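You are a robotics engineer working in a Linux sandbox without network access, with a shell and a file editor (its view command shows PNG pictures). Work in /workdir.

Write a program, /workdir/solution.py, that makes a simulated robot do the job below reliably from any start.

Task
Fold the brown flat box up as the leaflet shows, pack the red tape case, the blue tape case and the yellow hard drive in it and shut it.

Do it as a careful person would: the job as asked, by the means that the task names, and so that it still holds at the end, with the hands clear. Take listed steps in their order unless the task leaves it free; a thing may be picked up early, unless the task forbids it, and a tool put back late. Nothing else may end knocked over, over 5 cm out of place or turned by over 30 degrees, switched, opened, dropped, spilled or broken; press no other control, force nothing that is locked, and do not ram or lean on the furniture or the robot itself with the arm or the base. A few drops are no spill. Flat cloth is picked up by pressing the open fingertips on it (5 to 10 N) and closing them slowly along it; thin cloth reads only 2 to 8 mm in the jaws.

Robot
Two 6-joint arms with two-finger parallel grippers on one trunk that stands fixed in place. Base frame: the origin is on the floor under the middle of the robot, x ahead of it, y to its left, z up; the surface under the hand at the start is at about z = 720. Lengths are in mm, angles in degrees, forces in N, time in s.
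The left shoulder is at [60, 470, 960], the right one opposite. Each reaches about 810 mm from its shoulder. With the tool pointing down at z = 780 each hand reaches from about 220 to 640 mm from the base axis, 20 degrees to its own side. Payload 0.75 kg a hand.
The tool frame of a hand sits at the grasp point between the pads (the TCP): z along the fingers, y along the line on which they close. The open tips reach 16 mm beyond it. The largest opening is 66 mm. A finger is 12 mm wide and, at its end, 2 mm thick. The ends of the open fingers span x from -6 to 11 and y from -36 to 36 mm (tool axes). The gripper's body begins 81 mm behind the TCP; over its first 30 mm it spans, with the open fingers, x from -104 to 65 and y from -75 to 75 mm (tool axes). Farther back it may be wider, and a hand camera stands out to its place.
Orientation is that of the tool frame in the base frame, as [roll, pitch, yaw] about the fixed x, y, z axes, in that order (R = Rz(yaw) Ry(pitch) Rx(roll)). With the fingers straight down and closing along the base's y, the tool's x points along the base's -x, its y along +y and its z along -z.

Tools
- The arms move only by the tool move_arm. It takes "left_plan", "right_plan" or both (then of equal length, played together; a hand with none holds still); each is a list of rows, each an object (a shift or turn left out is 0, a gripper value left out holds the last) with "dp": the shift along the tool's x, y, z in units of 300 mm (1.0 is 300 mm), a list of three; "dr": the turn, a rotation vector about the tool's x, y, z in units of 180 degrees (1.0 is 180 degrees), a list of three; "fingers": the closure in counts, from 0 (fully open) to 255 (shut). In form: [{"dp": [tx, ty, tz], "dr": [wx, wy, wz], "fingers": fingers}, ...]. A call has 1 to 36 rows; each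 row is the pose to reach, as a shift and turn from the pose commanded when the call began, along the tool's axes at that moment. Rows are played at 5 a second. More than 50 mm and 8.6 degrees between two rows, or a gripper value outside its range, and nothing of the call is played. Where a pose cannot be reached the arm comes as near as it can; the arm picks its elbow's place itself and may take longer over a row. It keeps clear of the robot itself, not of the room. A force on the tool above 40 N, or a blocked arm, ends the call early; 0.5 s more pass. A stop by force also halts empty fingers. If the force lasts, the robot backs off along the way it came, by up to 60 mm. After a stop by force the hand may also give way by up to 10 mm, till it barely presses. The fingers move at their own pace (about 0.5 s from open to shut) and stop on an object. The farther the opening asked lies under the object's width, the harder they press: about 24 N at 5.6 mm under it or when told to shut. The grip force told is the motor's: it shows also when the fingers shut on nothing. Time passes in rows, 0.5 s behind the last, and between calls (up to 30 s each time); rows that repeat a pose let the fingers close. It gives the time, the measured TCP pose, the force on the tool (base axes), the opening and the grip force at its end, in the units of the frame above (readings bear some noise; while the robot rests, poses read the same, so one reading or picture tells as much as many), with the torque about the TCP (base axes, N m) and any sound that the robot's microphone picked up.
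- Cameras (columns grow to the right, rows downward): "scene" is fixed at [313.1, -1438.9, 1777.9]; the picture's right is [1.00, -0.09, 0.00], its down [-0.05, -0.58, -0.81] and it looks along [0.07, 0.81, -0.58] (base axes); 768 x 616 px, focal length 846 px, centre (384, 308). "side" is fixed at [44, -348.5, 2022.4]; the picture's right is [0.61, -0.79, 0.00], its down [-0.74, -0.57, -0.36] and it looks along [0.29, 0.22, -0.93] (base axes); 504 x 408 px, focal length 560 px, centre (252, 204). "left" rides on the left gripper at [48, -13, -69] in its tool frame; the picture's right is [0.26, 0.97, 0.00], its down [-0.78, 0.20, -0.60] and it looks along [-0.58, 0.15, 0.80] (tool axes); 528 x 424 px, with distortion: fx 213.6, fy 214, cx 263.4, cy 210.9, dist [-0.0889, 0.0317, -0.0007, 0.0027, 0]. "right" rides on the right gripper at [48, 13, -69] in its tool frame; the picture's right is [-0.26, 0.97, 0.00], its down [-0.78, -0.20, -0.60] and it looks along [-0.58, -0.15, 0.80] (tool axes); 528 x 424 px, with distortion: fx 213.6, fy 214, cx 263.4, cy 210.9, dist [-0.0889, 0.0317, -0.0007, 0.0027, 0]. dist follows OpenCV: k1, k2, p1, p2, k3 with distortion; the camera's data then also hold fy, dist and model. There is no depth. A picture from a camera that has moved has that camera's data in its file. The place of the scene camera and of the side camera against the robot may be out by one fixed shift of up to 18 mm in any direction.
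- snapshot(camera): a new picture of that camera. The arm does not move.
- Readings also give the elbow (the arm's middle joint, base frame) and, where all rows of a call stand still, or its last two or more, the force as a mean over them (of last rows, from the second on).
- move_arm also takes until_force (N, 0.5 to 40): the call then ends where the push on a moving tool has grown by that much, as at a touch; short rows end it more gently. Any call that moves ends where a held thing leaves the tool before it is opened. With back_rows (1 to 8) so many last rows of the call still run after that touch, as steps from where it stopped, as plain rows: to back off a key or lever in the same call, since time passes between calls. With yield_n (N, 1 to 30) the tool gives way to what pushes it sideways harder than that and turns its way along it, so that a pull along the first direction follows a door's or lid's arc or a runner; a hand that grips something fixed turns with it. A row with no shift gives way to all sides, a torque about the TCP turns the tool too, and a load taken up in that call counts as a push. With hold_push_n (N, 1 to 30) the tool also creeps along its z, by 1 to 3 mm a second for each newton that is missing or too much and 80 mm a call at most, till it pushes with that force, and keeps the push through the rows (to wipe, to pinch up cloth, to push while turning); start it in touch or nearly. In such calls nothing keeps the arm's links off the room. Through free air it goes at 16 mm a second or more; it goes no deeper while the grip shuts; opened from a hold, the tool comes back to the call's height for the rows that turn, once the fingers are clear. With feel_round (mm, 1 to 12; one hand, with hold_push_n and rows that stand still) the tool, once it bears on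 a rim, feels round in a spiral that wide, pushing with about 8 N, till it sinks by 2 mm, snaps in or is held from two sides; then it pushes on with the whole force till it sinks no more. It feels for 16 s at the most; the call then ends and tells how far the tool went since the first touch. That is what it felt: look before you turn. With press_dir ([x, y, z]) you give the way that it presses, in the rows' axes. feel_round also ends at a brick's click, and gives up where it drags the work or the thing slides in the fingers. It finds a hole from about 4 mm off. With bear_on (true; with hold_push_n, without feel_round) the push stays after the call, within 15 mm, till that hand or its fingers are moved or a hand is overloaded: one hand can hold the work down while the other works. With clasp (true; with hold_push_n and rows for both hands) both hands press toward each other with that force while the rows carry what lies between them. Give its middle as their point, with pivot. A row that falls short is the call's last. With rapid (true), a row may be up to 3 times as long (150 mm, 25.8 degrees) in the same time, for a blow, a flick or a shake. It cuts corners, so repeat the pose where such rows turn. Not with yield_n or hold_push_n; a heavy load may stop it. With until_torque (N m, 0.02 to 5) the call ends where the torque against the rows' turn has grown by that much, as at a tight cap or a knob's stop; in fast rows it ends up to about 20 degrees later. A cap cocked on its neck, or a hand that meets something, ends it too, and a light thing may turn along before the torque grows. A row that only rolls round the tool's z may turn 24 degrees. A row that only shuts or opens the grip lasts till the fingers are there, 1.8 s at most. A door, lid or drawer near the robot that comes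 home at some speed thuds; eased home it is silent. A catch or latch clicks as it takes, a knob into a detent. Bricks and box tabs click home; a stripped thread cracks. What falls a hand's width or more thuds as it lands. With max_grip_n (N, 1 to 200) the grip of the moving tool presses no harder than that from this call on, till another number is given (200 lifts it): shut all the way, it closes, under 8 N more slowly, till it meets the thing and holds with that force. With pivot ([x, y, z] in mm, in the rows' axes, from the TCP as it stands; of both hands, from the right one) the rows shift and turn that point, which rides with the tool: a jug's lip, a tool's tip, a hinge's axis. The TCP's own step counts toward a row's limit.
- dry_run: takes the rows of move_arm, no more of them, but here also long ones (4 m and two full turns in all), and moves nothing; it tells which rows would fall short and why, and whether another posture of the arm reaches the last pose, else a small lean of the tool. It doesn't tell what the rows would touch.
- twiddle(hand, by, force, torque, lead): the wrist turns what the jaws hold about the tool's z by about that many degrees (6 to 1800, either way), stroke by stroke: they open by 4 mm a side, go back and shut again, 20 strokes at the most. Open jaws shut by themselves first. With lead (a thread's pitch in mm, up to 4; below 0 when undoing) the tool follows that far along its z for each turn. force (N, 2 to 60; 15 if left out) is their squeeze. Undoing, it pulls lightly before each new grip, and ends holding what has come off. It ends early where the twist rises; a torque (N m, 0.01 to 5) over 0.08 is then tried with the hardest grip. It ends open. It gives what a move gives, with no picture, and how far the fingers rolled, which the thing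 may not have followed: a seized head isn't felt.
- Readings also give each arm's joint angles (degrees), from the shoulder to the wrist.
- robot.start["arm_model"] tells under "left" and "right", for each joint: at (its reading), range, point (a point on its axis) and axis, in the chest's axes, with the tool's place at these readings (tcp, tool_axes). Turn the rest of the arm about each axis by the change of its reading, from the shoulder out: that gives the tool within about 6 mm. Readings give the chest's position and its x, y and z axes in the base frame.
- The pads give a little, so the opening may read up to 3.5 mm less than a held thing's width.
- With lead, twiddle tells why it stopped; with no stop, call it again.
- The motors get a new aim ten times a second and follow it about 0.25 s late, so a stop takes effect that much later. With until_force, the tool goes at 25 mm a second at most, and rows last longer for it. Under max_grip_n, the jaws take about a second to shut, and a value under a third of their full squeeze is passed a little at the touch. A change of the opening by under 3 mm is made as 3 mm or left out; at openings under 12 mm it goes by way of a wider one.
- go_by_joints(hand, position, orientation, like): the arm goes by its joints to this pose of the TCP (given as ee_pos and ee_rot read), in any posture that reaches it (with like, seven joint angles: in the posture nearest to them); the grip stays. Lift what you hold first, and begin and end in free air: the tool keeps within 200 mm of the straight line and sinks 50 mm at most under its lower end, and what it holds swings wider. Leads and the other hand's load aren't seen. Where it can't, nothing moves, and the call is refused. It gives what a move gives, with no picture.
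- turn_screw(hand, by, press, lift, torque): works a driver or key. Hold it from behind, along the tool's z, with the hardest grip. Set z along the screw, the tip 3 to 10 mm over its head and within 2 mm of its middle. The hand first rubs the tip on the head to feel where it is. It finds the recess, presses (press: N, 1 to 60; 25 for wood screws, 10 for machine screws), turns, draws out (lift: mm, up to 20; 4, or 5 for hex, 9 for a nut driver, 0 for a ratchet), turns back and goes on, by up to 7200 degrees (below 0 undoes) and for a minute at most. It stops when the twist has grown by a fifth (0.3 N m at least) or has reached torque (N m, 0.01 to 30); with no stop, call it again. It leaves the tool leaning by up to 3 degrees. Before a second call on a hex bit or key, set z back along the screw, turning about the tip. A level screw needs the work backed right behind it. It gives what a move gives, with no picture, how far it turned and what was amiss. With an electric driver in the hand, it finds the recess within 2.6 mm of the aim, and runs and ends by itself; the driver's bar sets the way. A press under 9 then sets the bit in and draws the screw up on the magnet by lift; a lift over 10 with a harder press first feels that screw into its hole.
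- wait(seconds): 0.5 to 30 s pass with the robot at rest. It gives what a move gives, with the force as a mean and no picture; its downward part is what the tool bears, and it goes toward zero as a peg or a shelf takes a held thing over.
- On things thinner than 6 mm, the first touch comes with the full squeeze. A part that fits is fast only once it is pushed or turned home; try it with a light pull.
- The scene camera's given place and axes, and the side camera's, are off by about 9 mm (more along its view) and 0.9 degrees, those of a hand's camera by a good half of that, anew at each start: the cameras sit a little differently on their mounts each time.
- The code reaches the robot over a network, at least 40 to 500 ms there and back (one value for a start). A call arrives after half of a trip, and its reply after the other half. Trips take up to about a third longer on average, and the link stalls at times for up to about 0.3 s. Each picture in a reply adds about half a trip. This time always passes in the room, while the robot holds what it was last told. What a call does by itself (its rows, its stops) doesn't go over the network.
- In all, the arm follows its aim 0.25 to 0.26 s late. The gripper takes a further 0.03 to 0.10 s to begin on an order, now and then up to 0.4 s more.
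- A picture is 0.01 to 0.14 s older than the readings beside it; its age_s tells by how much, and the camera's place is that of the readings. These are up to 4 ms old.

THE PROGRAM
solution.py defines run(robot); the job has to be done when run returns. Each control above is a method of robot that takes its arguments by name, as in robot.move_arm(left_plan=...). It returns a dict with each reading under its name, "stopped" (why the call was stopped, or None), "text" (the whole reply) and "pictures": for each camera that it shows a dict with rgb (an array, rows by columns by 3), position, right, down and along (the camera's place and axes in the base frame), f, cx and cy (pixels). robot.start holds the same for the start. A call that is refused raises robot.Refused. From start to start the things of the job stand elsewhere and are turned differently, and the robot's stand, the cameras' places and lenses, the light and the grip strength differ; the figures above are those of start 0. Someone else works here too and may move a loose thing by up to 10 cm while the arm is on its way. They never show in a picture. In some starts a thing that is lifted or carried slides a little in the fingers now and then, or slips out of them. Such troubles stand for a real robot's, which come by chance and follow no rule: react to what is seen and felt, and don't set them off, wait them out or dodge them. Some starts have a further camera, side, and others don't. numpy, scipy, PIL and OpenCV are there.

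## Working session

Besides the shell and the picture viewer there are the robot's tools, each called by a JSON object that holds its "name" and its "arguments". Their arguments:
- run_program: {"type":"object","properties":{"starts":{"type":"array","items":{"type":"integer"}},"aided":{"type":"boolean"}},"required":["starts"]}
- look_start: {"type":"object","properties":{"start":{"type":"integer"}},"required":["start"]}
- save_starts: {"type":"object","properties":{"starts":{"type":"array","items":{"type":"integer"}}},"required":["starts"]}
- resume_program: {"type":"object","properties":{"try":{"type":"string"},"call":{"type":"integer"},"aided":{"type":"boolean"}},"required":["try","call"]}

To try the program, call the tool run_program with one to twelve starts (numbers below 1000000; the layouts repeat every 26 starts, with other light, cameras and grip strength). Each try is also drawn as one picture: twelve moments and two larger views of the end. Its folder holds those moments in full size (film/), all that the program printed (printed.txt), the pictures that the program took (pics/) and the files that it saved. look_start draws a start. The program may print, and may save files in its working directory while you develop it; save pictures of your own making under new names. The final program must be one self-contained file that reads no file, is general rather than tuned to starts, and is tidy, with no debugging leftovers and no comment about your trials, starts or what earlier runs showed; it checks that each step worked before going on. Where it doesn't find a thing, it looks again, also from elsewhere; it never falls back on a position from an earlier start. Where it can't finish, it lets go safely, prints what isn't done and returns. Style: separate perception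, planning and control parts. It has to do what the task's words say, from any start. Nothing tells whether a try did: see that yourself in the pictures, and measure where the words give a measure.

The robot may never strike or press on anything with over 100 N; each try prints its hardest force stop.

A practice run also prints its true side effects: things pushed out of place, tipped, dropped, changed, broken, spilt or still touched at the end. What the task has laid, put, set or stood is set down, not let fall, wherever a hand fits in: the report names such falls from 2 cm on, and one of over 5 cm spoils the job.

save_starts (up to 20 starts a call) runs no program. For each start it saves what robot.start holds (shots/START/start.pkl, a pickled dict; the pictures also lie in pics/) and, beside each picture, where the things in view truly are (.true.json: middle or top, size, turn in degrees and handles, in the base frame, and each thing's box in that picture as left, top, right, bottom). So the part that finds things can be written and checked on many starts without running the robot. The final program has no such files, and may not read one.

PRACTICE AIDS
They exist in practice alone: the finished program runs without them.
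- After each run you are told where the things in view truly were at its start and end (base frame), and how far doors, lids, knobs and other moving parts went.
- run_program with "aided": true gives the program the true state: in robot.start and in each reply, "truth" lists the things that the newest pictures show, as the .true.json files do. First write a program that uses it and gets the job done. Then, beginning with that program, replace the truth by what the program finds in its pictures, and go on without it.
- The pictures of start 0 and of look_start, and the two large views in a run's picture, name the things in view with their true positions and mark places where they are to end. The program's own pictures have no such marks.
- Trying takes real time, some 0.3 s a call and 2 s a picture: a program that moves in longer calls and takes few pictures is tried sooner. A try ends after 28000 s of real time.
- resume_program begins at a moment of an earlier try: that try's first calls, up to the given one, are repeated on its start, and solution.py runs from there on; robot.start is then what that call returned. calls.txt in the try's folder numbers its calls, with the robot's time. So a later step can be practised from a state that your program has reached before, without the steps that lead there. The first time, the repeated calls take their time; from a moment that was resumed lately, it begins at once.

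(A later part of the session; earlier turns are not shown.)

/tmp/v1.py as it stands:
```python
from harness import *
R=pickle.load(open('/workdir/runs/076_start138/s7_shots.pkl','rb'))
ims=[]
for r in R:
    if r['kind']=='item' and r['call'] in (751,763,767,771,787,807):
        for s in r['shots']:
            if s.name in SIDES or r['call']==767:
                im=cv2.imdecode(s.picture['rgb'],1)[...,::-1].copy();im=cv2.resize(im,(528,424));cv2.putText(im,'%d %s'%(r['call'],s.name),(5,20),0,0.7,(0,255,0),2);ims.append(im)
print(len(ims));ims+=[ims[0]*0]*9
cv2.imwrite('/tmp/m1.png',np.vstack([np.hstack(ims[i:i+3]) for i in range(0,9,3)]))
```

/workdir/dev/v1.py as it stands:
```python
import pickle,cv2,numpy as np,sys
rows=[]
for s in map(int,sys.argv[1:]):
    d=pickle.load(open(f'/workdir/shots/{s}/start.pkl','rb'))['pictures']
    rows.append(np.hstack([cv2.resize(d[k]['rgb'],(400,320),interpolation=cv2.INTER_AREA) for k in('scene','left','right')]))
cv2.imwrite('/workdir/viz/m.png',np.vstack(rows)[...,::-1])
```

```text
truly, parts that move: brown flat box right side turns from 90 (shut) to 0 (open) degrees: 0 at the start, 0 to 150.2 on the way, 91.2 at the end; brown flat box right back ear turns from 90 (shut) to 0 (open) degrees: 0 at the start, -44.2 to 130.6 on the way, 70.9 at the end; brown flat box back wall turns from 90 (shut) to 0 (open) degrees: -0 at the start, -0.3 to 0.3 on the way, -0 at the end; brown flat box front wall turns from 90 (shut) to 0 (open) degrees: -0 at the start, -0.5 to 90.7 on the way, 89.4 at the end; brown flat box right front ear turns from 90 (shut) to 0 (open) degrees: -0 at the start, -44.2 to 162.5 on the way, 89.6 at the end; brown flat box wall top turns from 90 (shut) to 0 (open) degrees: -0 at the start, -0.4 to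 121.3 on the way, 81.9 at the end; brown flat box inner wall turns from 90 (shut) to 0 (open) degrees: 0 at the start, -1 to 109.2 on the way, 97 at the end; brown flat box right lid wing turns from 90 (shut) to 0 (open) degrees: 0 at the start, 0 to 4.1 on the way, 1.2 at the end
wing: a move ended early: stopped in row 5 (right hand): the force on the tool passed its limit at 47 N (the readings are from after the stop); the commanded pose is now the measured one
the right wing: a move ended early: stopped in row 5 (right hand): the force on the tool passed its limit at 46 N (the readings are from after the stop); the commanded pose is now the measured one
the right wing: a move ended early: stopped in row 6 (right hand): the force on the tool passed its limit at 46 N (the readings are from after the stop); the commanded pose is now the measured one
the right wing: a move ended early: stopped in row 6 (right hand): the force on the tool passed its limit at 44 N (the readings are from after the stop); the commanded pose is now the measured one
the right wing: a move ended early: stopped in row 5 (right hand): the force on the tool passed its limit at 44 N (the readings are from after the stop); the commanded pose is now the measured one
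the right wing: a move ended early: stopped in row 5 (right hand): the force on the tool passed its limit at 48 N (the readings are from after the stop); the commanded pose is now the measured one
the right wing: a move ended early: stopped in row 5 (right hand): the force on the tool passed its limit at 46 N (the readings are from after the stop); the commanded pose is now the measured one
the right wing: a move ended early: stopped in row 6 (right hand): the force on the tool passed its limit at 43 N (the readings are from after the stop); the commanded pose is now the measured one
the right wing: a move ended early: stopped in row 5 (right hand): the force on the tool passed its limit at 46 N (the readings are from after the stop); the commanded pose is now the measured one
the right wing: a move ended early: stopped in row 6 (right hand): the force on the tool passed its limit at 44 N (the readings are from after the stop); the commanded pose is now the measured one
the right wing: a move ended early: stopped in row 5 (right hand): the force on the tool passed its limit at 47 N (the readings are from after the stop); the commanded pose is now the measured one
the right wing: a move ended early: stopped in row 5 (right hand): the force on the tool passed its limit at 47 N (the readings are from after the stop); the commanded pose is now the measured one
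Stopped: could not fold the right wing up. Not done: bend the lid's flaps, square the back ears, raise the back wall, pack the box, shut the box.

start 153: the program ran to its end; ended at 1517 s after 940 calls; force stops 0; side effects: none; picture: runs/082_start153/film.png
truly, at the start (base frame, mm): brown flat box middle [413.0, -169.0, 721.0], turned 167.0 degrees; red tape case middle [359.0, 87.0, 740.0], turned 178.0 degrees; brown flat box inside top [412.0, -171.0, 723.0], turned 167.0 degrees; blue tape case middle [362.0, 172.0, 740.0], turned 178.0 degrees; yellow hard drive middle [365.0, 257.0, 740.0], turned 178.0 degrees; brown flat box back wall middle [391.0, -265.0, 721.0], turned to -0.0 degrees (shut 90.0, open 0.0); brown flat box right side middle [293.0, -142.0, 721.0], turned to 0.0 degrees (shut 90.0, open 0.0); brown flat box right back ear middle [271.0, -237.0, 721.0], turned to 0.0 degrees (shut 90.0, open 0.0); brown flat box front wall middle [434.0, -73.0, 721.0], turned to -0.0 degrees (shut 90.0, open 0.0); brown flat box lid middle [371.0, -356.0, 721.0], turned to 0.0 degrees (shut 90.0, open 0.0); brown flat box left side middle [533.0, -196.0, 721.0], turned to 0.0 degrees (shut 90.0, open 0.0); brown flat box wall top middle [440.0, -49.0, 721.0], turned to -0.0 degrees (shut 90.0, open 0.0); brown flat box right front ear middle [315.0, -44.0, 721.0], turned to -0.0 degrees (shut 90.0, open 0.0); brown flat box left back ear middle [511.0, -291.0, 721.0], turned to 0.0 degrees (shut 90.0, open 0.0); brown flat box right lid wing middle [260.0, -334.0, 721.0], turned to 0.0 degrees (shut 90.0, open 0.0); brown flat box inner wall middle [445.0, -25.0, 721.0], turned to 0.0 degrees (shut 90.0, open 0.0)
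truly, at the end (base frame, mm): brown flat box middle [406.0, -73.0, 721.0], turned -172.0 degrees; red tape case middle [349.0, -87.0, 731.0], turned -79.0 degrees; brown flat box inside top [406.0, -75.0, 723.0], turned -172.0 degrees; blue tape case middle [462.0, -73.0, 731.0], turned -86.0 degrees; yellow hard drive middle [404.0, -77.0, 731.0], turned -82.0 degrees; red synthesiser plug middle [441.0, -514.0, 727.0], turned -90.0 degrees; red synthesiser plug middle [441.0, -556.0, 727.0], turned -90.0 degrees; brown flat box right back ear middle [339.0, -156.0, 743.0], turned to 89.3 degrees (shut 90.0, open 0.0); small work board middle [362.0, 172.0, 726.0], turned 178.0 degrees; blue synthesiser plug middle [441.0, -598.0, 727.0], turned -90.0 degrees; brown flat box back wall middle [416.0, -150.0, 743.0], turned to 87.2 degrees (shut 90.0, open 0.0); blue synthesiser plug middle [441.0, -640.0, 727.0], turned -90.0 degrees; brown flat box right lid wing middle [310.0, -91.0, 745.0], turned to 89.0 degrees (shut 90.0, open 0.0); brown flat box right side middle [305.0, -87.0, 743.0], turned to 89.7 degrees (shut 90.0, open 0.0); brown flat box lid middle [407.0, -80.0, 761.0], turned to 95.4 degrees (shut 90.0, open 0.0); brown flat box left back ear middle [492.0, -135.0, 743.0], turned to 89.3 degrees (shut 90.0, open 0.0)
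truly, parts that move: brown flat box back wall turns from 90 (shut) to 0 (open) degrees: -0 at the start, -0.7 to 90.6 on the way, 87.2 at the end; brown flat box right side turns from 90 (shut) to 0 (open) degrees: 0 at the start, 0 to 149.1 on the way, 89.7 at the end; brown flat box right back ear turns from 90 (shut) to 0 (open) degrees: 0 at the start, -32.1 to 163.8 on the way, 89.3 at the end; brown flat box front wall turns from 90 (shut) to 0 (open) degrees: -0 at the start, -0.2 to 90.6 on the way, 89.3 at the end; brown flat box lid turns from 90 (shut) to 0 (open) degrees: 0 at the start, -0.4 to 95.5 on the way, 95.4 at the end; brown flat box left side turns from 90 (shut) to 0 (open) degrees: 0 at the start, 0 to 147.1 on the way, 89.7 at the end; brown flat box wall top turns from 90 (shut) to 0 (open) degrees: -0 at the start, -0.4 to 124.2 on the way, 90.5 at the end; brown flat box right front ear turns from 90 (shut) to 0 (open) degrees: -0 at the start, -31.5 to 160.7 on the way, 89.5 at the end
Done: look round.
Done: fold the sides up.
Done: turn the ears in.
lock the front wall: the inner wall stands across the jaws
Done: lock the front wall.
Done: bend the lid's flaps.
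Done: square the back ears.
Done: raise the back wall.
Done: pack the box.
Done: shut the box.
The box is folded, packed and shut.

start 155: the program ran to its end; ended at 1399 s after 786 calls; force stops 0; side effects: none; picture: runs/082_start155/film.png
truly, at the start (base frame, mm): brown flat box middle [446.0, -188.0, 721.0], turned 159.0 degrees; red tape case middle [452.0, 130.0, 740.0], turned -91.0 degrees; brown flat box inside top [446.0, -189.0, 723.0], turned 159.0 degrees; blue tape case middle [367.0, 132.0, 740.0], turned -91.0 degrees; yellow hard drive middle [282.0, 133.0, 740.0], turned -91.0 degrees; small work board middle [367.0, 132.0, 726.0], turned -91.0 degrees; brown flat box right front ear middle [367.0, -50.0, 721.0], turned to -0.0 degrees (shut 90.0, open 0.0); brown flat box right side middle [331.0, -144.0, 721.0], turned to 0.0 degrees (shut 90.0, open 0.0); brown flat box right back ear middle [297.0, -235.0, 721.0], turned to 0.0 degrees (shut 90.0, open 0.0); brown flat box back wall middle [411.0, -280.0, 721.0], turned to -0.0 degrees (shut 90.0, open 0.0); brown flat box inner wall middle [499.0, -50.0, 721.0], turned to 0.0 degrees (shut 90.0, open 0.0); brown flat box front wall middle [481.0, -96.0, 721.0], turned to -0.0 degrees (shut 90.0, open 0.0); brown flat box right lid wing middle [271.0, -329.0, 721.0], turned to 0.0 degrees (shut 90.0, open 0.0); brown flat box lid middle [378.0, -366.0, 721.0], turned to 0.0 degrees (shut 90.0, open 0.0); brown flat box wall top middle [490.0, -73.0, 721.0], turned to -0.0 degrees (shut 90.0, open 0.0); brown flat box left side middle [562.0, -232.0, 721.0], turned to 0.0 degrees (shut 90.0, open 0.0)
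truly, at the end (base frame, mm): brown flat box middle [402.0, -47.0, 721.0], turned -176.0 degrees; brown flat box inside top [402.0, -48.0, 723.0], turned -176.0 degrees; red synthesiser plug middle [491.0, -514.0, 727.0], turned -90.0 degrees; red synthesiser plug middle [491.0, -556.0, 727.0], turned -90.0 degrees; brown flat box right back ear middle [331.0, -126.0, 743.0], turned to 89.4 degrees (shut 90.0, open 0.0); small work board middle [367.0, 132.0, 726.0], turned -91.0 degrees; blue synthesiser plug middle [491.0, -598.0, 727.0], turned -90.0 degrees; brown flat box back wall middle [408.0, -124.0, 743.0], turned to 87.2 degrees (shut 90.0, open 0.0); blue synthesiser plug middle [491.0, -640.0, 727.0], turned -90.0 degrees; brown flat box right lid wing middle [306.0, -59.0, 745.0], turned to 89.8 degrees (shut 90.0, open 0.0); brown flat box right side middle [301.0, -54.0, 743.0], turned to 90.2 degrees (shut 90.0, open 0.0); brown flat box lid middle [403.0, -54.0, 761.0], turned to 95.4 degrees (shut 90.0, open 0.0); brown flat box wall top middle [397.0, 27.0, 764.0], turned to 94.9 degrees (shut 90.0, open 0.0)
truly, parts that move: brown flat box right front ear turns from 90 (shut) to 0 (open) degrees: -0 at the start, -73.8 to 161.5 on the way, 89.6 at the end; brown flat box right side turns from 90 (shut) to 0 (open) degrees: 0 at the start, 0 to 159.1 on the way, 90.2 at the end; brown flat box right back ear turns from 90 (shut) to 0 (open) degrees: 0 at the start, -73.7 to 162.1 on the way, 89.4 at the end; brown flat box back wall turns from 90 (shut) to 0 (open) degrees: -0 at the start, -0.4 to 90.6 on the way, 87.2 at the end; brown flat box inner wall turns from 90 (shut) to 0 (open) degrees: 0 at the start, -0.9 to 106.8 on the way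, 84.1 at the end; brown flat box front wall turns from 90 (shut) to 0 (open) degrees: -0 at the start, -1 to 90.6 on the way, 89.4 at the end; brown flat box right lid wing turns from 90 (shut) to 0 (open) degrees: 0 at the start, 0 to 159.4 on the way, 89.8 at the end; brown flat box lid turns from 90 (shut) to 0 (open) degrees: 0 at the start, -0.2 to 95.5 on the way, 95.4 at the end
Done: look round.
Done: fold the sides up.
Done: turn the ears in.
Done: lock the front wall.
Done: bend the lid's flaps.
Done: square the back ears.
Done: raise the back wall.
Done: pack the box.
Done: shut the box.
The box is folded, packed and shut.

start 157: the program ran to its end; ended at 1564 s after 921 calls; force stops 1, the hardest at 41 N; side effects: none; picture: runs/082_start157/film.png
truly, at the start (base frame, mm): brown flat box middle [421.0, -96.0, 721.0], turned 174.0 degrees; red tape case middle [363.0, 358.0, 740.0], turned 25.0 degrees; brown flat box inside top [421.0, -98.0, 723.0], turned 174.0 degrees; blue tape case middle [398.0, 281.0, 740.0], turned 25.0 degrees; yellow hard drive middle [434.0, 204.0, 740.0], turned 25.0 degrees; brown flat box right side middle [298.0, -84.0, 721.0], turned to 0.0 degrees (shut 90.0, open 0.0); brown flat box right front ear middle [309.0, 16.0, 721.0], turned to -0.0 degrees (shut 90.0, open 0.0); brown flat box front wall middle [431.0, 2.0, 721.0], turned to -0.0 degrees (shut 90.0, open 0.0); brown flat box right back ear middle [289.0, -181.0, 721.0], turned to 0.0 degrees (shut 90.0, open 0.0); brown flat box wall top middle [433.0, 26.0, 721.0], turned to -0.0 degrees (shut 90.0, open 0.0); brown flat box back wall middle [411.0, -194.0, 721.0], turned to -0.0 degrees (shut 90.0, open 0.0); brown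 flat box inner wall middle [436.0, 51.0, 721.0], turned to 0.0 degrees (shut 90.0, open 0.0); small work board middle [398.0, 281.0, 726.0], turned 25.0 degrees; brown flat box left side middle [543.0, -109.0, 721.0], turned to 0.0 degrees (shut 90.0, open 0.0); brown flat box right lid wing middle [288.0, -278.0, 721.0], turned to 0.0 degrees (shut 90.0, open 0.0); brown flat box left front ear middle [553.0, -9.0, 721.0], turned to -0.0 degrees (shut 90.0, open 0.0)
truly, at the end (base frame, mm): brown flat box middle [384.0, -86.0, 721.0], turned -173.0 degrees; brown flat box inside top [384.0, -88.0, 723.0], turned -173.0 degrees; red synthesiser plug middle [441.0, -415.0, 727.0], turned -88.0 degrees; small work board middle [398.0, 280.0, 726.0], turned 25.0 degrees; red synthesiser plug middle [441.0, -456.0, 727.0], turned -90.0 degrees; blue synthesiser plug middle [441.0, -498.0, 727.0], turned -90.0 degrees; blue synthesiser plug middle [441.0, -540.0, 727.0], turned -90.0 degrees; yellow synthesiser plug middle [441.0, -582.0, 727.0], turned -90.0 degrees; brown flat box back wall middle [393.0, -164.0, 743.0], turned to 87.2 degrees (shut 90.0, open 0.0); yellow synthesiser plug middle [441.0, -624.0, 727.0], turned -90.0 degrees; brown flat box right lid wing middle [288.0, -103.0, 745.0], turned to 90.3 degrees (shut 90.0, open 0.0); red synthesiser lead middle [580.0, -435.0, 723.0]; brown flat box right side middle [283.0, -98.0, 743.0], turned to 91.1 degrees (shut 90.0, open 0.0); brown flat box lid middle [385.0, -94.0, 761.0], turned to 95.4 degrees (shut 90.0, open 0.0); green synthesiser plug middle [441.0, -666.0, 727.0], turned -90.0 degrees; blue synthesiser lead middle [580.0, -519.0, 723.0]
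truly, parts that move: brown flat box right side turns from 90 (shut) to 0 (open) degrees: 0 at the start, 0 to 158.7 on the way, 91.1 at the end; brown flat box right front ear turns from 90 (shut) to 0 (open) degrees: -0 at the start, -72.6 to 162.8 on the way, 89.6 at the end; brown flat box front wall turns from 90 (shut) to 0 (open) degrees: -0 at the start, -2.3 to 90.6 on the way, 89.3 at the end; brown flat box right back ear turns from 90 (shut) to 0 (open) degrees: 0 at the start, -72.5 to 166.1 on the way, 89.4 at the end; brown flat box wall top turns from 90 (shut) to 0 (open) degrees: -0 at the start, -0.3 to 120.3 on the way, 91.7 at the end; brown flat box back wall turns from 90 (shut) to 0 (open) degrees: -0 at the start, -0.4 to 90.6 on the way, 87.2 at the end; brown flat box inner wall turns from 90 (shut) to 0 (open) degrees: 0 at the start, -1.3 to 107.9 on the way, 87.3 at the end; brown flat box left side turns from 90 (shut) to 0 (open) degrees: 0 at the start, 0 to 148.2 on the way, 89.7 at the end
Done: look round.
Done: fold the sides up.
Done: turn the ears in.
the top: a move ended early: stopped in row 6 (left hand): the force on the tool passed its limit at 41 N (the readings are from after the stop); the commanded pose is now the measured one
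Done: lock the front wall.
Done: bend the lid's flaps.
Done: square the back ears.
Done: raise the back wall.
Done: pack the box.
Done: shut the box.
The box is folded, packed and shut.

start 160: the program ran to its end; ended at 1518 s after 988 calls; force stops 0; side effects: none; picture: runs/082_start160/film.png
truly, at the start (base frame, mm): brown flat box middle [410.0, -229.0, 721.0], turned 158.0 degrees; red tape case middle [285.0, 173.0, 740.0], turned 11.0 degrees; brown flat box inside top [410.0, -230.0, 723.0], turned 158.0 degrees; blue tape case middle [301.0, 89.0, 740.0], turned 11.0 degrees; yellow hard drive middle [316.0, 6.0, 740.0], turned 11.0 degrees; brown flat box back wall middle [373.0, -320.0, 721.0], turned to -0.0 degrees (shut 90.0, open 0.0); small work board middle [301.0, 89.0, 726.0], turned 11.0 degrees; brown flat box right back ear middle [260.0, -273.0, 721.0], turned to 0.0 degrees (shut 90.0, open 0.0); brown flat box right side middle [296.0, -182.0, 721.0], turned to 0.0 degrees (shut 90.0, open 0.0); brown flat box lid middle [338.0, -406.0, 721.0], turned to 0.0 degrees (shut 90.0, open 0.0); brown flat box left back ear middle [487.0, -365.0, 721.0], turned to 0.0 degrees (shut 90.0, open 0.0); brown flat box left side middle [524.0, -275.0, 721.0], turned to 0.0 degrees (shut 90.0, open 0.0); brown flat box front wall middle [447.0, -138.0, 721.0], turned to -0.0 degrees (shut 90.0, open 0.0); brown flat box right lid wing middle [232.0, -366.0, 721.0], turned to 0.0 degrees (shut 90.0, open 0.0); brown flat box right front ear middle [334.0, -89.0, 721.0], turned to -0.0 degrees (shut 90.0, open 0.0); brown flat box wall top middle [457.0, -114.0, 721.0], turned to -0.0 degrees (shut 90.0, open 0.0)
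truly, at the end (base frame, mm): brown flat box middle [384.0, -125.0, 721.0], turned -164.0 degrees; brown flat box inside top [384.0, -127.0, 723.0], turned -164.0 degrees; brown flat box right back ear middle [329.0, -216.0, 743.0], turned to 89.3 degrees (shut 90.0, open 0.0); brown flat box back wall middle [404.0, -200.0, 743.0], turned to 87.2 degrees (shut 90.0, open 0.0); brown flat box right lid wing middle [292.0, -156.0, 745.0], turned to 90.2 degrees (shut 90.0, open 0.0); red synthesiser plug middle [441.0, -564.0, 727.0], turned -90.0 degrees; brown flat box right side middle [286.0, -152.0, 743.0], turned to 89.7 degrees (shut 90.0, open 0.0); brown flat box lid middle [386.0, -132.0, 761.0], turned to 95.4 degrees (shut 90.0, open 0.0); red synthesiser plug middle [441.0, -606.0, 727.0], turned -90.0 degrees; blue synthesiser plug middle [441.0, -648.0, 727.0], turned -90.0 degrees; small work board middle [305.0, 101.0, 726.0], turned 11.0 degrees; brown flat box wall top middle [364.0, -54.0, 764.0], turned to 94.8 degrees (shut 90.0, open 0.0); blue synthesiser plug middle [441.0, -690.0, 727.0], turned -90.0 degrees; brown flat box left lid wing middle [478.0, -104.0, 745.0], turned to 91.1 degrees (shut 90.0, open 0.0); brown flat box lid flap middle [366.0, -62.0, 741.0], turned to 84.1 degrees (shut 90.0, open 0.0); brown flat box inner wall middle [365.0, -58.0, 743.0], turned to 84.3 degrees (shut 90.0, open 0.0)
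truly, parts that move: brown flat box back wall turns from 90 (shut) to 0 (open) degrees: -0 at the start, -0.5 to 90.7 on the way, 87.2 at the end; brown flat box right back ear turns from 90 (shut) to 0 (open) degrees: 0 at the start, -78 to 169.1 on the way, 89.3 at the end; brown flat box right side turns from 90 (shut) to 0 (open) degrees: 0 at the start, 0 to 160.5 on the way, 89.7 at the end; brown flat box lid turns from 90 (shut) to 0 (open) degrees: 0 at the start, -0.5 to 95.6 on the way, 95.4 at the end; brown flat box left back ear turns from 90 (shut) to 0 (open) degrees: 0 at the start, -68.6 to 164.3 on the way, 89.4 at the end; brown flat box left side turns from 90 (shut) to 0 (open) degrees: 0 at the start, 0 to 158.5 on the way, 90.7 at the end; brown flat box front wall turns from 90 (shut) to 0 (open) degrees: -0 at the start, -0.7 to 90.6 on the way, 89.4 at the end; brown flat box right lid wing turns from 90 (shut) to 0 (open) degrees: 0 at the start, 0 to 161.6 on the way, 90.2 at the end
Done: look round.
Done: fold the sides up.
Done: turn the ears in.
lock the front wall: the inner wall stands across the jaws
Done: lock the front wall.
Done: bend the lid's flaps.
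Done: square the back ears.
Done: raise the back wall.
Done: pack the box.
Done: shut the box.
The box is folded, packed and shut.

start 161: the program ran to its end; ended at 1598 s after 1108 calls; force stops 9, the hardest at 50 N; side effects: none; picture: runs/082_start161/film.png
truly, at the start (base frame, mm): brown flat box middle [481.0, -235.0, 721.0], turned 154.0 degrees; red tape case middle [437.0, 91.0, 740.0], turned -158.0 degrees; brown flat box inside top [481.0, -237.0, 723.0], turned 154.0 degrees; blue tape case middle [405.0, 169.0, 740.0], turned -158.0 degrees; yellow hard drive middle [373.0, 248.0, 740.0], turned -158.0 degrees; brown flat box right side middle [371.0, -181.0, 721.0], turned to 0.0 degrees (shut 90.0, open 0.0); small work board middle [405.0, 169.0, 726.0], turned -158.0 degrees; brown flat box right front ear middle [415.0, -91.0, 721.0], turned to -0.0 degrees (shut 90.0, open 0.0); brown flat box right back ear middle [328.0, -269.0, 721.0], turned to 0.0 degrees (shut 90.0, open 0.0); brown flat box front wall middle [524.0, -147.0, 721.0], turned to -0.0 degrees (shut 90.0, open 0.0); brown flat box wall top middle [535.0, -124.0, 721.0], turned to -0.0 degrees (shut 90.0, open 0.0); brown flat box inner wall middle [546.0, -102.0, 721.0], turned to 0.0 degrees (shut 90.0, open 0.0); brown flat box back wall middle [438.0, -323.0, 721.0], turned to -0.0 degrees (shut 90.0, open 0.0); brown flat box right lid wing middle [294.0, -360.0, 721.0], turned to 0.0 degrees (shut 90.0, open 0.0); brown flat box lid middle [398.0, -407.0, 721.0], turned to 0.0 degrees (shut 90.0, open 0.0); brown flat box left side middle [592.0, -289.0, 721.0], turned to 0.0 degrees (shut 90.0, open 0.0)
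truly, at the end (base frame, mm): brown flat box middle [394.0, -88.0, 721.0], turned -158.0 degrees; red tape case middle [343.0, -113.0, 731.0], turned 114.0 degrees; brown flat box inside top [394.0, -89.0, 723.0], turned -158.0 degrees; blue tape case middle [442.0, -69.0, 731.0], turned -69.0 degrees; yellow hard drive middle [396.0, -90.0, 731.0], turned -68.0 degrees; brown flat box right back ear middle [350.0, -185.0, 743.0], turned to 89.4 degrees (shut 90.0, open 0.0); brown flat box right lid wing middle [306.0, -129.0, 745.0], turned to 90.3 degrees (shut 90.0, open 0.0); brown flat box back wall middle [423.0, -159.0, 743.0], turned to 87.2 degrees (shut 90.0, open 0.0); small work board middle [405.0, 169.0, 726.0], turned -158.0 degrees; brown flat box right side middle [300.0, -126.0, 743.0], turned to 90.3 degrees (shut 90.0, open 0.0); red synthesiser plug middle [541.0, -514.0, 727.0], turned -90.0 degrees; red synthesiser plug middle [541.0, -556.0, 727.0], turned -90.0 degrees; brown flat box lid middle [397.0, -94.0, 761.0], turned to 95.4 degrees (shut 90.0, open 0.0); blue synthesiser plug middle [541.0, -598.0, 727.0], turned -90.0 degrees; brown flat box left back ear middle [493.0, -126.0, 743.0], turned to 89.3 degrees (shut 90.0, open 0.0); blue synthesiser plug middle [541.0, -640.0, 727.0], turned -90.0 degrees
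truly, parts that move: brown flat box right side turns from 90 (shut) to 0 (open) degrees: 0 at the start, 0 to 159.6 on the way, 90.3 at the end; brown flat box right front ear turns from 90 (shut) to 0 (open) degrees: -0 at the start, -75.3 to 161 on the way, 89.5 at the end; brown flat box right back ear turns from 90 (shut) to 0 (open) degrees: 0 at the start, -75.2 to 162.7 on the way, 89.4 at the end; brown flat box front wall turns from 90 (shut) to 0 (open) degrees: -0 at the start, -0.6 to 90.4 on the way, 89.3 at the end; brown flat box wall top turns from 90 (shut) to 0 (open) degrees: -0 at the start, -0.2 to 120.3 on the way, 86.7 at the end; brown flat box inner wall turns from 90 (shut) to 0 (open) degrees: 0 at the start, -1.2 to 107.7 on the way, 92.4 at the end; brown flat box back wall turns from 90 (shut) to 0 (open) degrees: -0 at the start, -0.6 to 90.6 on the way, 87.2 at the end; brown flat box right lid wing turns from 90 (shut) to 0 (open) degrees: 0 at the start, 0 to 161 on the way, 90.3 at the end
Done: look round.
Done: fold the sides up.
Done: turn the ears in.
lock the front wall: the inner wall stands across the jaws
Done: lock the front wall.
the right wing: a move ended early: stopped in row 4 (right hand): the force on the tool passed its limit at 44 N (the readings are from after the stop); the commanded pose is now the measured one
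the right wing: a move ended early: stopped in row 4 (right hand): the force on the tool passed its limit at 48 N (the readings are from after the stop); the commanded pose is now the measured one
the right wing: a move ended early: stopped in row 6 (right hand): the force on the tool passed its limit at 44 N (the readings are from after the stop); the commanded pose is now the measured one
the right wing: a move ended early: stopped in row 5 (right hand): the force on the tool passed its limit at 44 N (the readings are from after the stop); the commanded pose is now the measured one
the right wing: a move ended early: stopped in row 5 (right hand): the force on the tool passed its limit at 50 N (the readings are from after the stop); the commanded pose is now the measured one
the right wing: a move ended early: stopped in row 5 (right hand): the force on the tool passed its limit at 44 N (the readings are from after the stop); the commanded pose is now the measured one
the right wing: a move ended early: stopped in row 6 (right hand): the force on the tool passed its limit at 43 N (the readings are from after the stop); the commanded pose is now the measured one
the right wing: a move ended early: stopped in row 5 (right hand): the force on the tool passed its limit at 44 N (the readings are from after the stop); the commanded pose is now the measured one
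the right wing: a move ended early: stopped in row 5 (right hand): the force on the tool passed its limit at 47 N (the readings are from after the stop); the commanded pose is now the measured one
Done: bend the lid's flaps.
Done: square the back ears.
Done: raise the back wall.
Done: pack the box.
Done: shut the box.
The box is folded, packed and shut.
```

```bash
cd /workdir; md5sum solution.py; ls runs/082_start147; grep -n "stop" runs/082_start147/calls.txt | head -5 | cut -c1-220; sed -n 1,3p runs/082_start147/calls.txt | cut -c1-300; grep -n "FLAT_PUSH" src/*.py; grep -n "def flap_start" -B22 -A62 src/50_motions.py | cut -d- -f2- | cut -c1-130
```

```text
924a2e3197bdbe4237a727c0cc8607a2  solution.py
calls.txt
film
film.png
pics
printed.txt
solution.py
1 6.6 s go_by_joints
2 9.0 s go_by_joints
3 9.4 s snapshot
src/50_motions.py:77:FLAT_PUSH = (-4.0, -25.0)   # only friction lifts a flat flap, and the inner tip slides unless it is pressed down hard
src/50_motions.py:109:        keys[angle] = jaws.inner_at(inner, tilt, gap, FLAT_PUSH if rest <= FLAT else (0, -PRESS))


def jaw_styles(crease, alongs, leans=(0, 15, -15)):
    """The ways to set jaws across a crease, each with its cost; the first place along it is the best."""
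    for along, flip, lean in itertools.product(alongs, (1, -1), leans):
        yield Jaws(crease_frame(crease, along), flip, lean), abs(along - alongs[0]) / 15 + abs(lean) / 3


def on_flap(radius, angle):
    """A point of a flap's outer face."""
    return np.array([0, CARD / 2]) + radius * heading(angle) + CARD / 2 * heading(angle - 90)


# ---- one flap, one hand: the inner fingertip holds the box down and the outer one turns the flap

PRESS, LIGHT_PRESS = 19.0, 11.0
FLAT_PUSH = (-4.0, -25.0)   # only friction lifts a flat flap, and the inner tip slides unless it is pressed down hard
FLAT = 10.0         # up to this angle a flap's edge has to be pinched at the very tip
MOST_TILT = 49.0
FLAP_PLACES = {"side": (0, 30, -30), "wing": (205,), "tuck": (0, 40, -40), "top": (0, 20, -20)}


83:def flap_start(jaws, length, rest):
    """Jaws round a flap: one tip inside the crease, the other at the table beyond the flap's edge."""
    outer = on_flap(length, rest)[0] + 5
    if rest <= FLAT:
        return jaws.between((-7, CARD), (outer, 0))
    return jaws.between((max(outer - 64, -length), CARD), (outer, 2))


def flap_roll(jaws, length, rest, gap, end):
    """The hand rolls about the inner tip and closes, so that the flap's edge keeps its place on the outer finger.

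    'gap' is the opening at which that finger meets the edge. Gives the keys of the roll by the flap's angle.
    """
    inner = np.array([on_flap(length, rest)[0] - gap, CARD])
    first, end = length * sin(rest) - 2 * (rest > FLAT), rest + 46 if rest <= FLAT else end
    keys, tilt = {}, 0.0
    for angle in np.linspace(rest, end, int((end - rest) / 5) + 2):
        span = on_flap(length, angle) - inner
        depth = np.interp(angle, [rest, rest + 50], [first, min(first, -0.75 * inner[0], 0.35 * length)])
        sticking = atan2(span[1], span[0]) - np.degrees(np.arcsin(min(depth / np.linalg.norm(span), 1)))
        if sticking > MOST_TILT and angle < 98:
            break
        tilt = min(max(sticking, tilt), MOST_TILT) if keys else sticking
        gap, normal = span @ heading(tilt) - 0.078 * (span @ heading(tilt + 90)), heading(angle - 90)
        if angle - tilt > 80:
            gap = max(gap, (on_flap(0, angle) - inner) @ normal / (heading(tilt) @ normal))
        keys[angle] = jaws.inner_at(inner, tilt, gap, FLAT_PUSH if rest <= FLAT else (0, -PRESS))
    return keys


def flap_release(jaws, tool, gap):
    """From a tool pose and opening, the jaws open and right themselves while the inner tip holds the box.

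    A fingertip that is lifted off at a steep slant takes the card along. The fingers are quicker than the arm,
    so each opening comes one key late.
    """
    inner, outer = apply(inv(jaws.crease) @ tool, TIP + np.outer([-1, 1], [0, jaws.flip * max(gap, 1) / 2, 0]))
    tilt, steps = atan2(*(outer - inner)[[2, 0]]), np.linspace(0, 1, int(OPEN - gap) // 7 + 3)
    keys = [jaws.inner_at((inner[0], CARD), np.interp(t, [0.4, 1], [tilt, min(tilt, 28)]), gap + (OPEN - gap) * t,
                          (0, -LIGHT_PRESS)) for t in steps]
    return [key._replace(gap=earlier.gap) for earlier, key in zip(keys[:1] + keys, keys + keys[-1:])]


def flap_plans(name, rest, end):
    length = flap_length(name)
    for jaws, cost in jaw_styles(name, FLAP_PLACES[name.split()[-1]]):
        start = flap_start(jaws, length, rest)
        roll = list(flap_roll(jaws, length, rest, start.gap - 5, end).values())
        free = flap_release(jaws, roll[-1].pose, roll[-1].gap)[-1]
        keys = [start.above(HOVER), start, *roll[::-5][::-1], free.above(HOVER)]
        yield from (Plan(side, keys, cost, jaws) for side in SIDES)


# ---- shut fingers as a stick: to hold the box down, to drag it, to shut the lid

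def stick_styles(tilts, spins=(0, 90, 180, 270), bearings=range(0, 360, 45)):
    """Orientations of a shut hand that leans by a tilt toward a bearing, each with its cost."""
    for tilt in tilts:
        for bearing, spin in itertools.product(bearings if tilt else (0, 45), spins):
            yield rz(bearing) @ ry(tilt) @ DOWN @ rz(spin), tilt / 10


def stick_on(point, R):
```

```bash
cd /workdir; cat src/60_control.py
```

```text
# ======================================================================================================
# Control
# ======================================================================================================

STIFFNESS = np.array([5.5, 3.4, 3.9, 1.6, 2.0, 1.0])    # N m for a degree


def droop(side, q, load=np.zeros(6)):
    """How far each joint rests beyond its command, and how far friction holds it back, in degrees.

    Pressing down takes weight off the shoulder, and friction with it.
    """
    reach = np.linalg.norm((chain(side, q)[1] - SHOULDER[side])[:2])
    relief = np.clip(1 - load[1] / 7.5, 0.5, 1)
    return (np.array([0, 0.175 + 0.0026 * reach, 0.41, 0, 0, 0]),
            np.array([0.18, (0.025 + 0.0026 * reach) * relief, 0.46, 0.26, 0.33, 0.25]))


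def read_pose(reply, side):
    R = Rotation.from_euler("xyz", reply[side + "_ee_rot"], degrees=True).as_matrix()
    return pose(reply[side + "_ee_pos"], R)


def read_joints(reply, side):
    """The six joint angles, refined by the tool's pose, which is read more finely."""
    q = np.delete(np.array(reply[side + "_joint angles"], float), 2)
    fine = joints_for(side, read_pose(reply, side), q)
    return fine if fine is not None and np.abs(fine - q).max() < 0.6 else q


class Row(NamedTuple):
    """What one hand is told for a fifth of a second."""
    command: np.ndarray
    gap: float

    def seen_from(self, start):
        step = inv(start) @ self.command
        return {"dp": list(step[:3, 3] / 300), "dr": list(rotvec(step[:3, :3]) / 180),
                "fingers": int(round(np.clip(255 * (1 - self.gap / OPEN), 0, 255)))}


def playable(rows, last):
    """The rows of one call, with long ones divided, and how many of the given rows are done before each."""
    plan, done = [], [0]
    for index, row in enumerate(rows):
        count = 1 + int(max(max(np.divide(apart(last[side], row[side].command), (48, 8.3))) for side in row))
        plan += [{side: Row(blend(last[side], command, i / count), gap) for side, (command, gap) in row.items()}
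                 for i in range(1, count + 1)]
        done += [index] * (count - 1) + [index + 1]
        last = {side: row[side].command for side in row}
    return plan[:36], done


def harmless(reply):
    """Card that slides out of the jaws is no reason to stop, and neither is a pose that is all but reached."""
    if reply["stopped"]:
        return "left the tool" in reply["stopped"]
    shortfalls = re.findall(r"short by ([\d.]+) mm and ([\d.]+) deg", reply["text"])
    return bool(shortfalls) and (np.array(shortfalls, float) < [2, 5]).all()


class Arm:
    """One arm's readings, and the commands that make its soft joints reach a key."""

    def __init__(self, side, start):
        self.side = side
        self.offset = np.zeros(6)       # true joint angles less read ones
        self.read(start)
        self.wanted_gap = OPEN
        self.give_up()

    def read(self, reply):
        self.q = read_joints(reply, self.side)
        self.force = np.array(reply[self.side + "_contact_force"])
        self.gap = reply[self.side + "_finger_gap"]

    def give_up(self):
        """Takes the arm as it stands for the aim."""
        self.aim, self.command = self.q.copy(), tool_pose(self.side, self.q - droop(self.side, self.q)[0])
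        self.sense, self.load, self.push, self.at = np.zeros(6), np.zeros(6), NO_PUSH, 0.0

    @property
    def joints(self):
        return self.q + self.offset

    @property
    def pose(self):
        return tool_pose(self.side, self.joints)

    @property
    def key(self):
        return Key(tool_pose(self.side, self.aim + self.offset), self.wanted_gap, self.push, self.at)

    @property
    def shape(self):
        return ArmShape.at(self.side, [self.joints], self.gap)

    @property
    def miss(self):
        """How far the fingertips stand from where they should."""
        return apply(self.pose, TIP) - apply(self.key.pose, TIP)

    def row_for(self, key, fingers):
        q = joints_for(self.side, key.pose, self.aim + self.offset)
        if q is None or (q < JOINT_RANGE[:, 0] + 2).any() or (q > JOINT_RANGE[:, 1] - 2).any():
            raise Mishap(f"a pose is out of the {self.side} hand's reach")
        torque = jacobian(self.side, q, TIP + [0, key.at, 0]).T @ key.push * np.degrees(1e-3)
        self.push, self.at, self.wanted_gap = key.push, key.at, key.gap if fingers else self.wanted_gap
        return Row(tool_pose(self.side, self.command_for_joints(q, torque / STIFFNESS)), self.wanted_gap)

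    def command_for_joints(self, q, load):
        q = q - self.offset
        self.sense = np.clip(self.sense + (q + load - self.aim - self.load) / 0.15, -1, 1)
        self.aim, self.load = q, load
        sag, friction = droop(self.side, q, load)
        return q + load - sag + friction * self.sense

    def corrected_command(self):
        """The command that takes out what is left of each joint's error."""
        error = np.where(np.abs(self.aim - self.q) < 0.08, 0.0, self.aim - self.q)
        sag, friction = droop(self.side, self.aim, self.load)
        onward = joints_for(self.side, self.command, self.q) + error
        back = self.aim + self.load - sag + 0.8 * friction * np.sign(error)
        command = np.where(error * self.sense < 0, back, onward)
        self.sense = np.where(error != 0, np.sign(error), self.sense)
        return command


class Rig:
    """The robot's calls: keys in, rows out. A call that is stopped or refused raises Mishap."""

    def __init__(self, robot):
        self.robot = robot
        self.arms = {side: Arm(side, robot.start) for side in SIDES}
        self.heard = ""

    def call(self, name, **arguments):
        try:
            reply = getattr(self.robot, name)(**arguments)
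        except self.robot.Refused as refusal:
            raise Mishap(f"{name} was refused: {refusal}") from None
        if "left_ee_pos" in reply:
            for arm in self.arms.values():
                arm.read(reply)
        self.heard += " ".join(line for line in reply["text"].lower().splitlines() if line.startswith("heard"))
        return reply

    def picture(self, camera):
        return self.call("snapshot", camera=camera)["pictures"][camera]

    def send(self, side):
        """Takes an arm to its command by the joints. Gives the reason if it was stopped."""
        T = self.arms[side].command
        like = np.insert(joints_for(side, T, self.arms[side].aim), 2, 0)
        return self.call("go_by_joints", hand=side, position=list(T[:3, 3]), like=list(like),
                         orientation=list(Rotation.from_matrix(T[:3, :3]).as_euler("xyz", degrees=True)))["stopped"]

    def resume(self, moving):
        """A stop leaves both arms with commands that no reading shows. Sets known ones, first for an arm at rest."""
        for side in sorted(SIDES, key=lambda side: side in moving):
            with contextlib.suppress(Mishap):
                self.send(side)

    def abandon(self, moving):
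        for side in moving:
            self.arms[side].give_up()
        self.resume(moving)

    def jump(self, side, q):
        """Goes by the joints, through free air."""
        arm = self.arms[side]
        arm.command, arm.push = tool_pose(side, arm.command_for_joints(q, np.zeros(6))), NO_PUSH
        try:
            if stop := self.send(side):
                raise Mishap(f"the {side} arm was stopped: {stop}")
        except Mishap:
            self.abandon([side])
            raise

    def follow(self, side, keys, **options):
        self.follow_both({side: keys}, **options)

    def follow_both(self, ways, step=12.0, turn=7.0, dwell=0, fingers=True, **options):
        """Moves the hands together through keys in the base frame, by about 'step' mm and 'turn' degrees a row."""
        rows, arms = [], {side: copy.copy(self.arms[side]) for side in ways}
        for keys in zip(*ways.values()):
            legs = [(arm, arm.key, key) for arm, key in zip(arms.values(), keys)]
            sizes = [(*apart(last.pose, key.pose), np.linalg.norm(key.push - last.push)) for _, last, key in legs]
            count = int(np.ceil(max(np.divide(sizes, (step, turn, 7)).max(), 1) - 0.05))
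            for t in np.arange(1, count + 1) / count:
                rows.append({arm.side: arm.row_for(last.toward(key, t), fingers) for arm, last, key in legs})
        for side, arm in arms.items():
            vars(self.arms[side]).update(vars(arm))
        self.play(rows + rows[-1:] * dwell, **options)

    def grip(self, side, gap, force=200, rows=3):
        arm = self.arms[side]
        arm.wanted_gap = gap
        self.play([{side: Row(arm.command, gap)}] * rows, max_grip_n=force)

    def settle(self, side, within=1.5):
        """Takes out the error that friction leaves. A larger one means that something is in the way."""
        arm = self.arms[side]
        for _ in range(3):
            if within < np.linalg.norm(arm.miss) < 16:
                self.play([{side: Row(tool_pose(side, arm.corrected_command()), arm.wanted_gap)}])

    def play(self, rows, carrying=False, **options):
        """Plays rows, each a Row for every hand that moves."""
        arms, stops = [self.arms[side] for side in rows[0]], 0
        while rows:
            plan, done = playable(rows, {arm.side: arm.command for arm in arms})
            plans = {arm.side + "_plan": [row[arm.side].seen_from(arm.command) for row in plan] for arm in arms}
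            try:
                reply = self.call("move_arm", **plans, **options)
                stop = reply["stopped"] or "out of reach" * ("out of reach" in reply["text"])
                if stop and (carrying or stops > 3 or not harmless(reply)):
                    raise Mishap(f"a move ended early: {stop}")
            except Mishap:
                self.abandon(list(plan[0]))
                raise
            stopped_in = re.search(r"row (\d+)", stop)
            played = min(int(stopped_in[1]), len(plan)) if stopped_in else len(plan)
            for arm in arms:
                arm.command = plan[played - 1][arm.side].command
            if stop:
                self.resume(list(plan[0]))
            rows = rows[done[played]:]
            stops += bool(stop)
```

```bash
cd /workdir; diff <(grep -n "" versions/v1.py | cut -d: -f2-) <(cat solution.py) | grep -n -i "push\|effort\|press" | cut -c1-170; cat dev/show.sh; cat /tmp/tk.py | head -20; ls runs/076_start133 | head -30; V=1 dev/show.sh 076 133 | grep -n "right wing" | head -5 | cut -c1-200
```

```text
28:> FLAT_PUSH = (-4.0, -25.0)   # only friction lifts a flat flap, and the inner tip slides unless it is pressed down hard
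30:<         keys[angle] = jaws.inner_at(inner, tilt, gap, (-4, -PRESS - 2) if rest <= FLAT else (0, -PRESS))
32:>         keys[angle] = jaws.inner_at(inner, tilt, gap, FLAT_PUSH if rest <= FLAT else (0, -PRESS))
93:>         """Where pinching the edge of a flat flap has gained little, the next attempts press harder. If it has come
98:>             nonlocal stalled, effort
102:>             self.roll_flap(plan.side, plan.style, name, rest, end, effort)
104:>             effort = min(effort + 0.1 * stalled, 1.2)
108:>         stalled, effort = False, 1.0
112:>     def roll_flap(self, side, jaws, name, rest, end, effort):
116:>                 self.lift_flat_flap(side, jaws, name, rest, effort)
120:>     def lift_flat_flap(self, side, jaws, name, rest, effort):
125:>         keys = self.hands.on_box([key._replace(push=key.push * effort) for key in roll])
131:<         attempt = lambda: self.press_lid() if self.lid_turn() > AJAR + 4 else self.lower_lid()
135:>                 return self.press_lid()
#!/bin/bash
# show.sh run n [from-pattern] [width]    V=1 shows the move traces too
F='^[0-9]* [lr][0-9]* \['; [ -n "$V" ] && F='^$'
echo "#### $1 $2"; grep -v '^ *$' /workdir/runs/$1_start$2/printed.txt | grep -v '^survey' | grep -v "$F" | sed 's/; the commanded pose is now the measured one//; s/ look / /; s/ box \[/ [/; s/(the readings are from after the stop)//; s/a move ended early: //; s/the force on the tool passed its limit at/FORCE/; s/ERR\[[^]]*\]/E/g; s/stopped in row [0-9]* //; s/the held thing left the tool/LEFT/; s/== done .* saved/==/' | sed -n "/${3:-.}/,\$p" | cut -c1-${4:-150} | uniq
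import re,glob,sys
for d in sorted(glob.glob('/workdir/runs/07[3-6]_*')):
    L=open(d+'/printed.txt').read().splitlines()
    if not any('== done' in l for l in L): continue
    out=[]
    for key in ('rs','ls','to','rw','lw','tu'):
        seq=[]
        for l in L:
            m=re.match(r'\d+ t\d+ .*\*%s=(-?\d+)(?:\((-?\d+)\))?'%key,l)
            if m and '*ba' not in l and '*fr' not in l: seq.append(m[2] or m[1])
        out.append(key+':'+','.join(seq))
    print(d[-12:],' '.join(out))
calls.txt
film
film.png
pics
printed.txt
s0.pkl
s1.pkl
s1_shots.pkl
s2.pkl
s2_shots.pkl
s3.pkl
s3_shots.pkl
s4.pkl
s4_shots.pkl
s5.pkl
s5_shots.pkl
s6.pkl
s6_shots.pkl
s7.pkl
s7_shots.pkl
s8.pkl
s8_shots.pkl
solution.py
```

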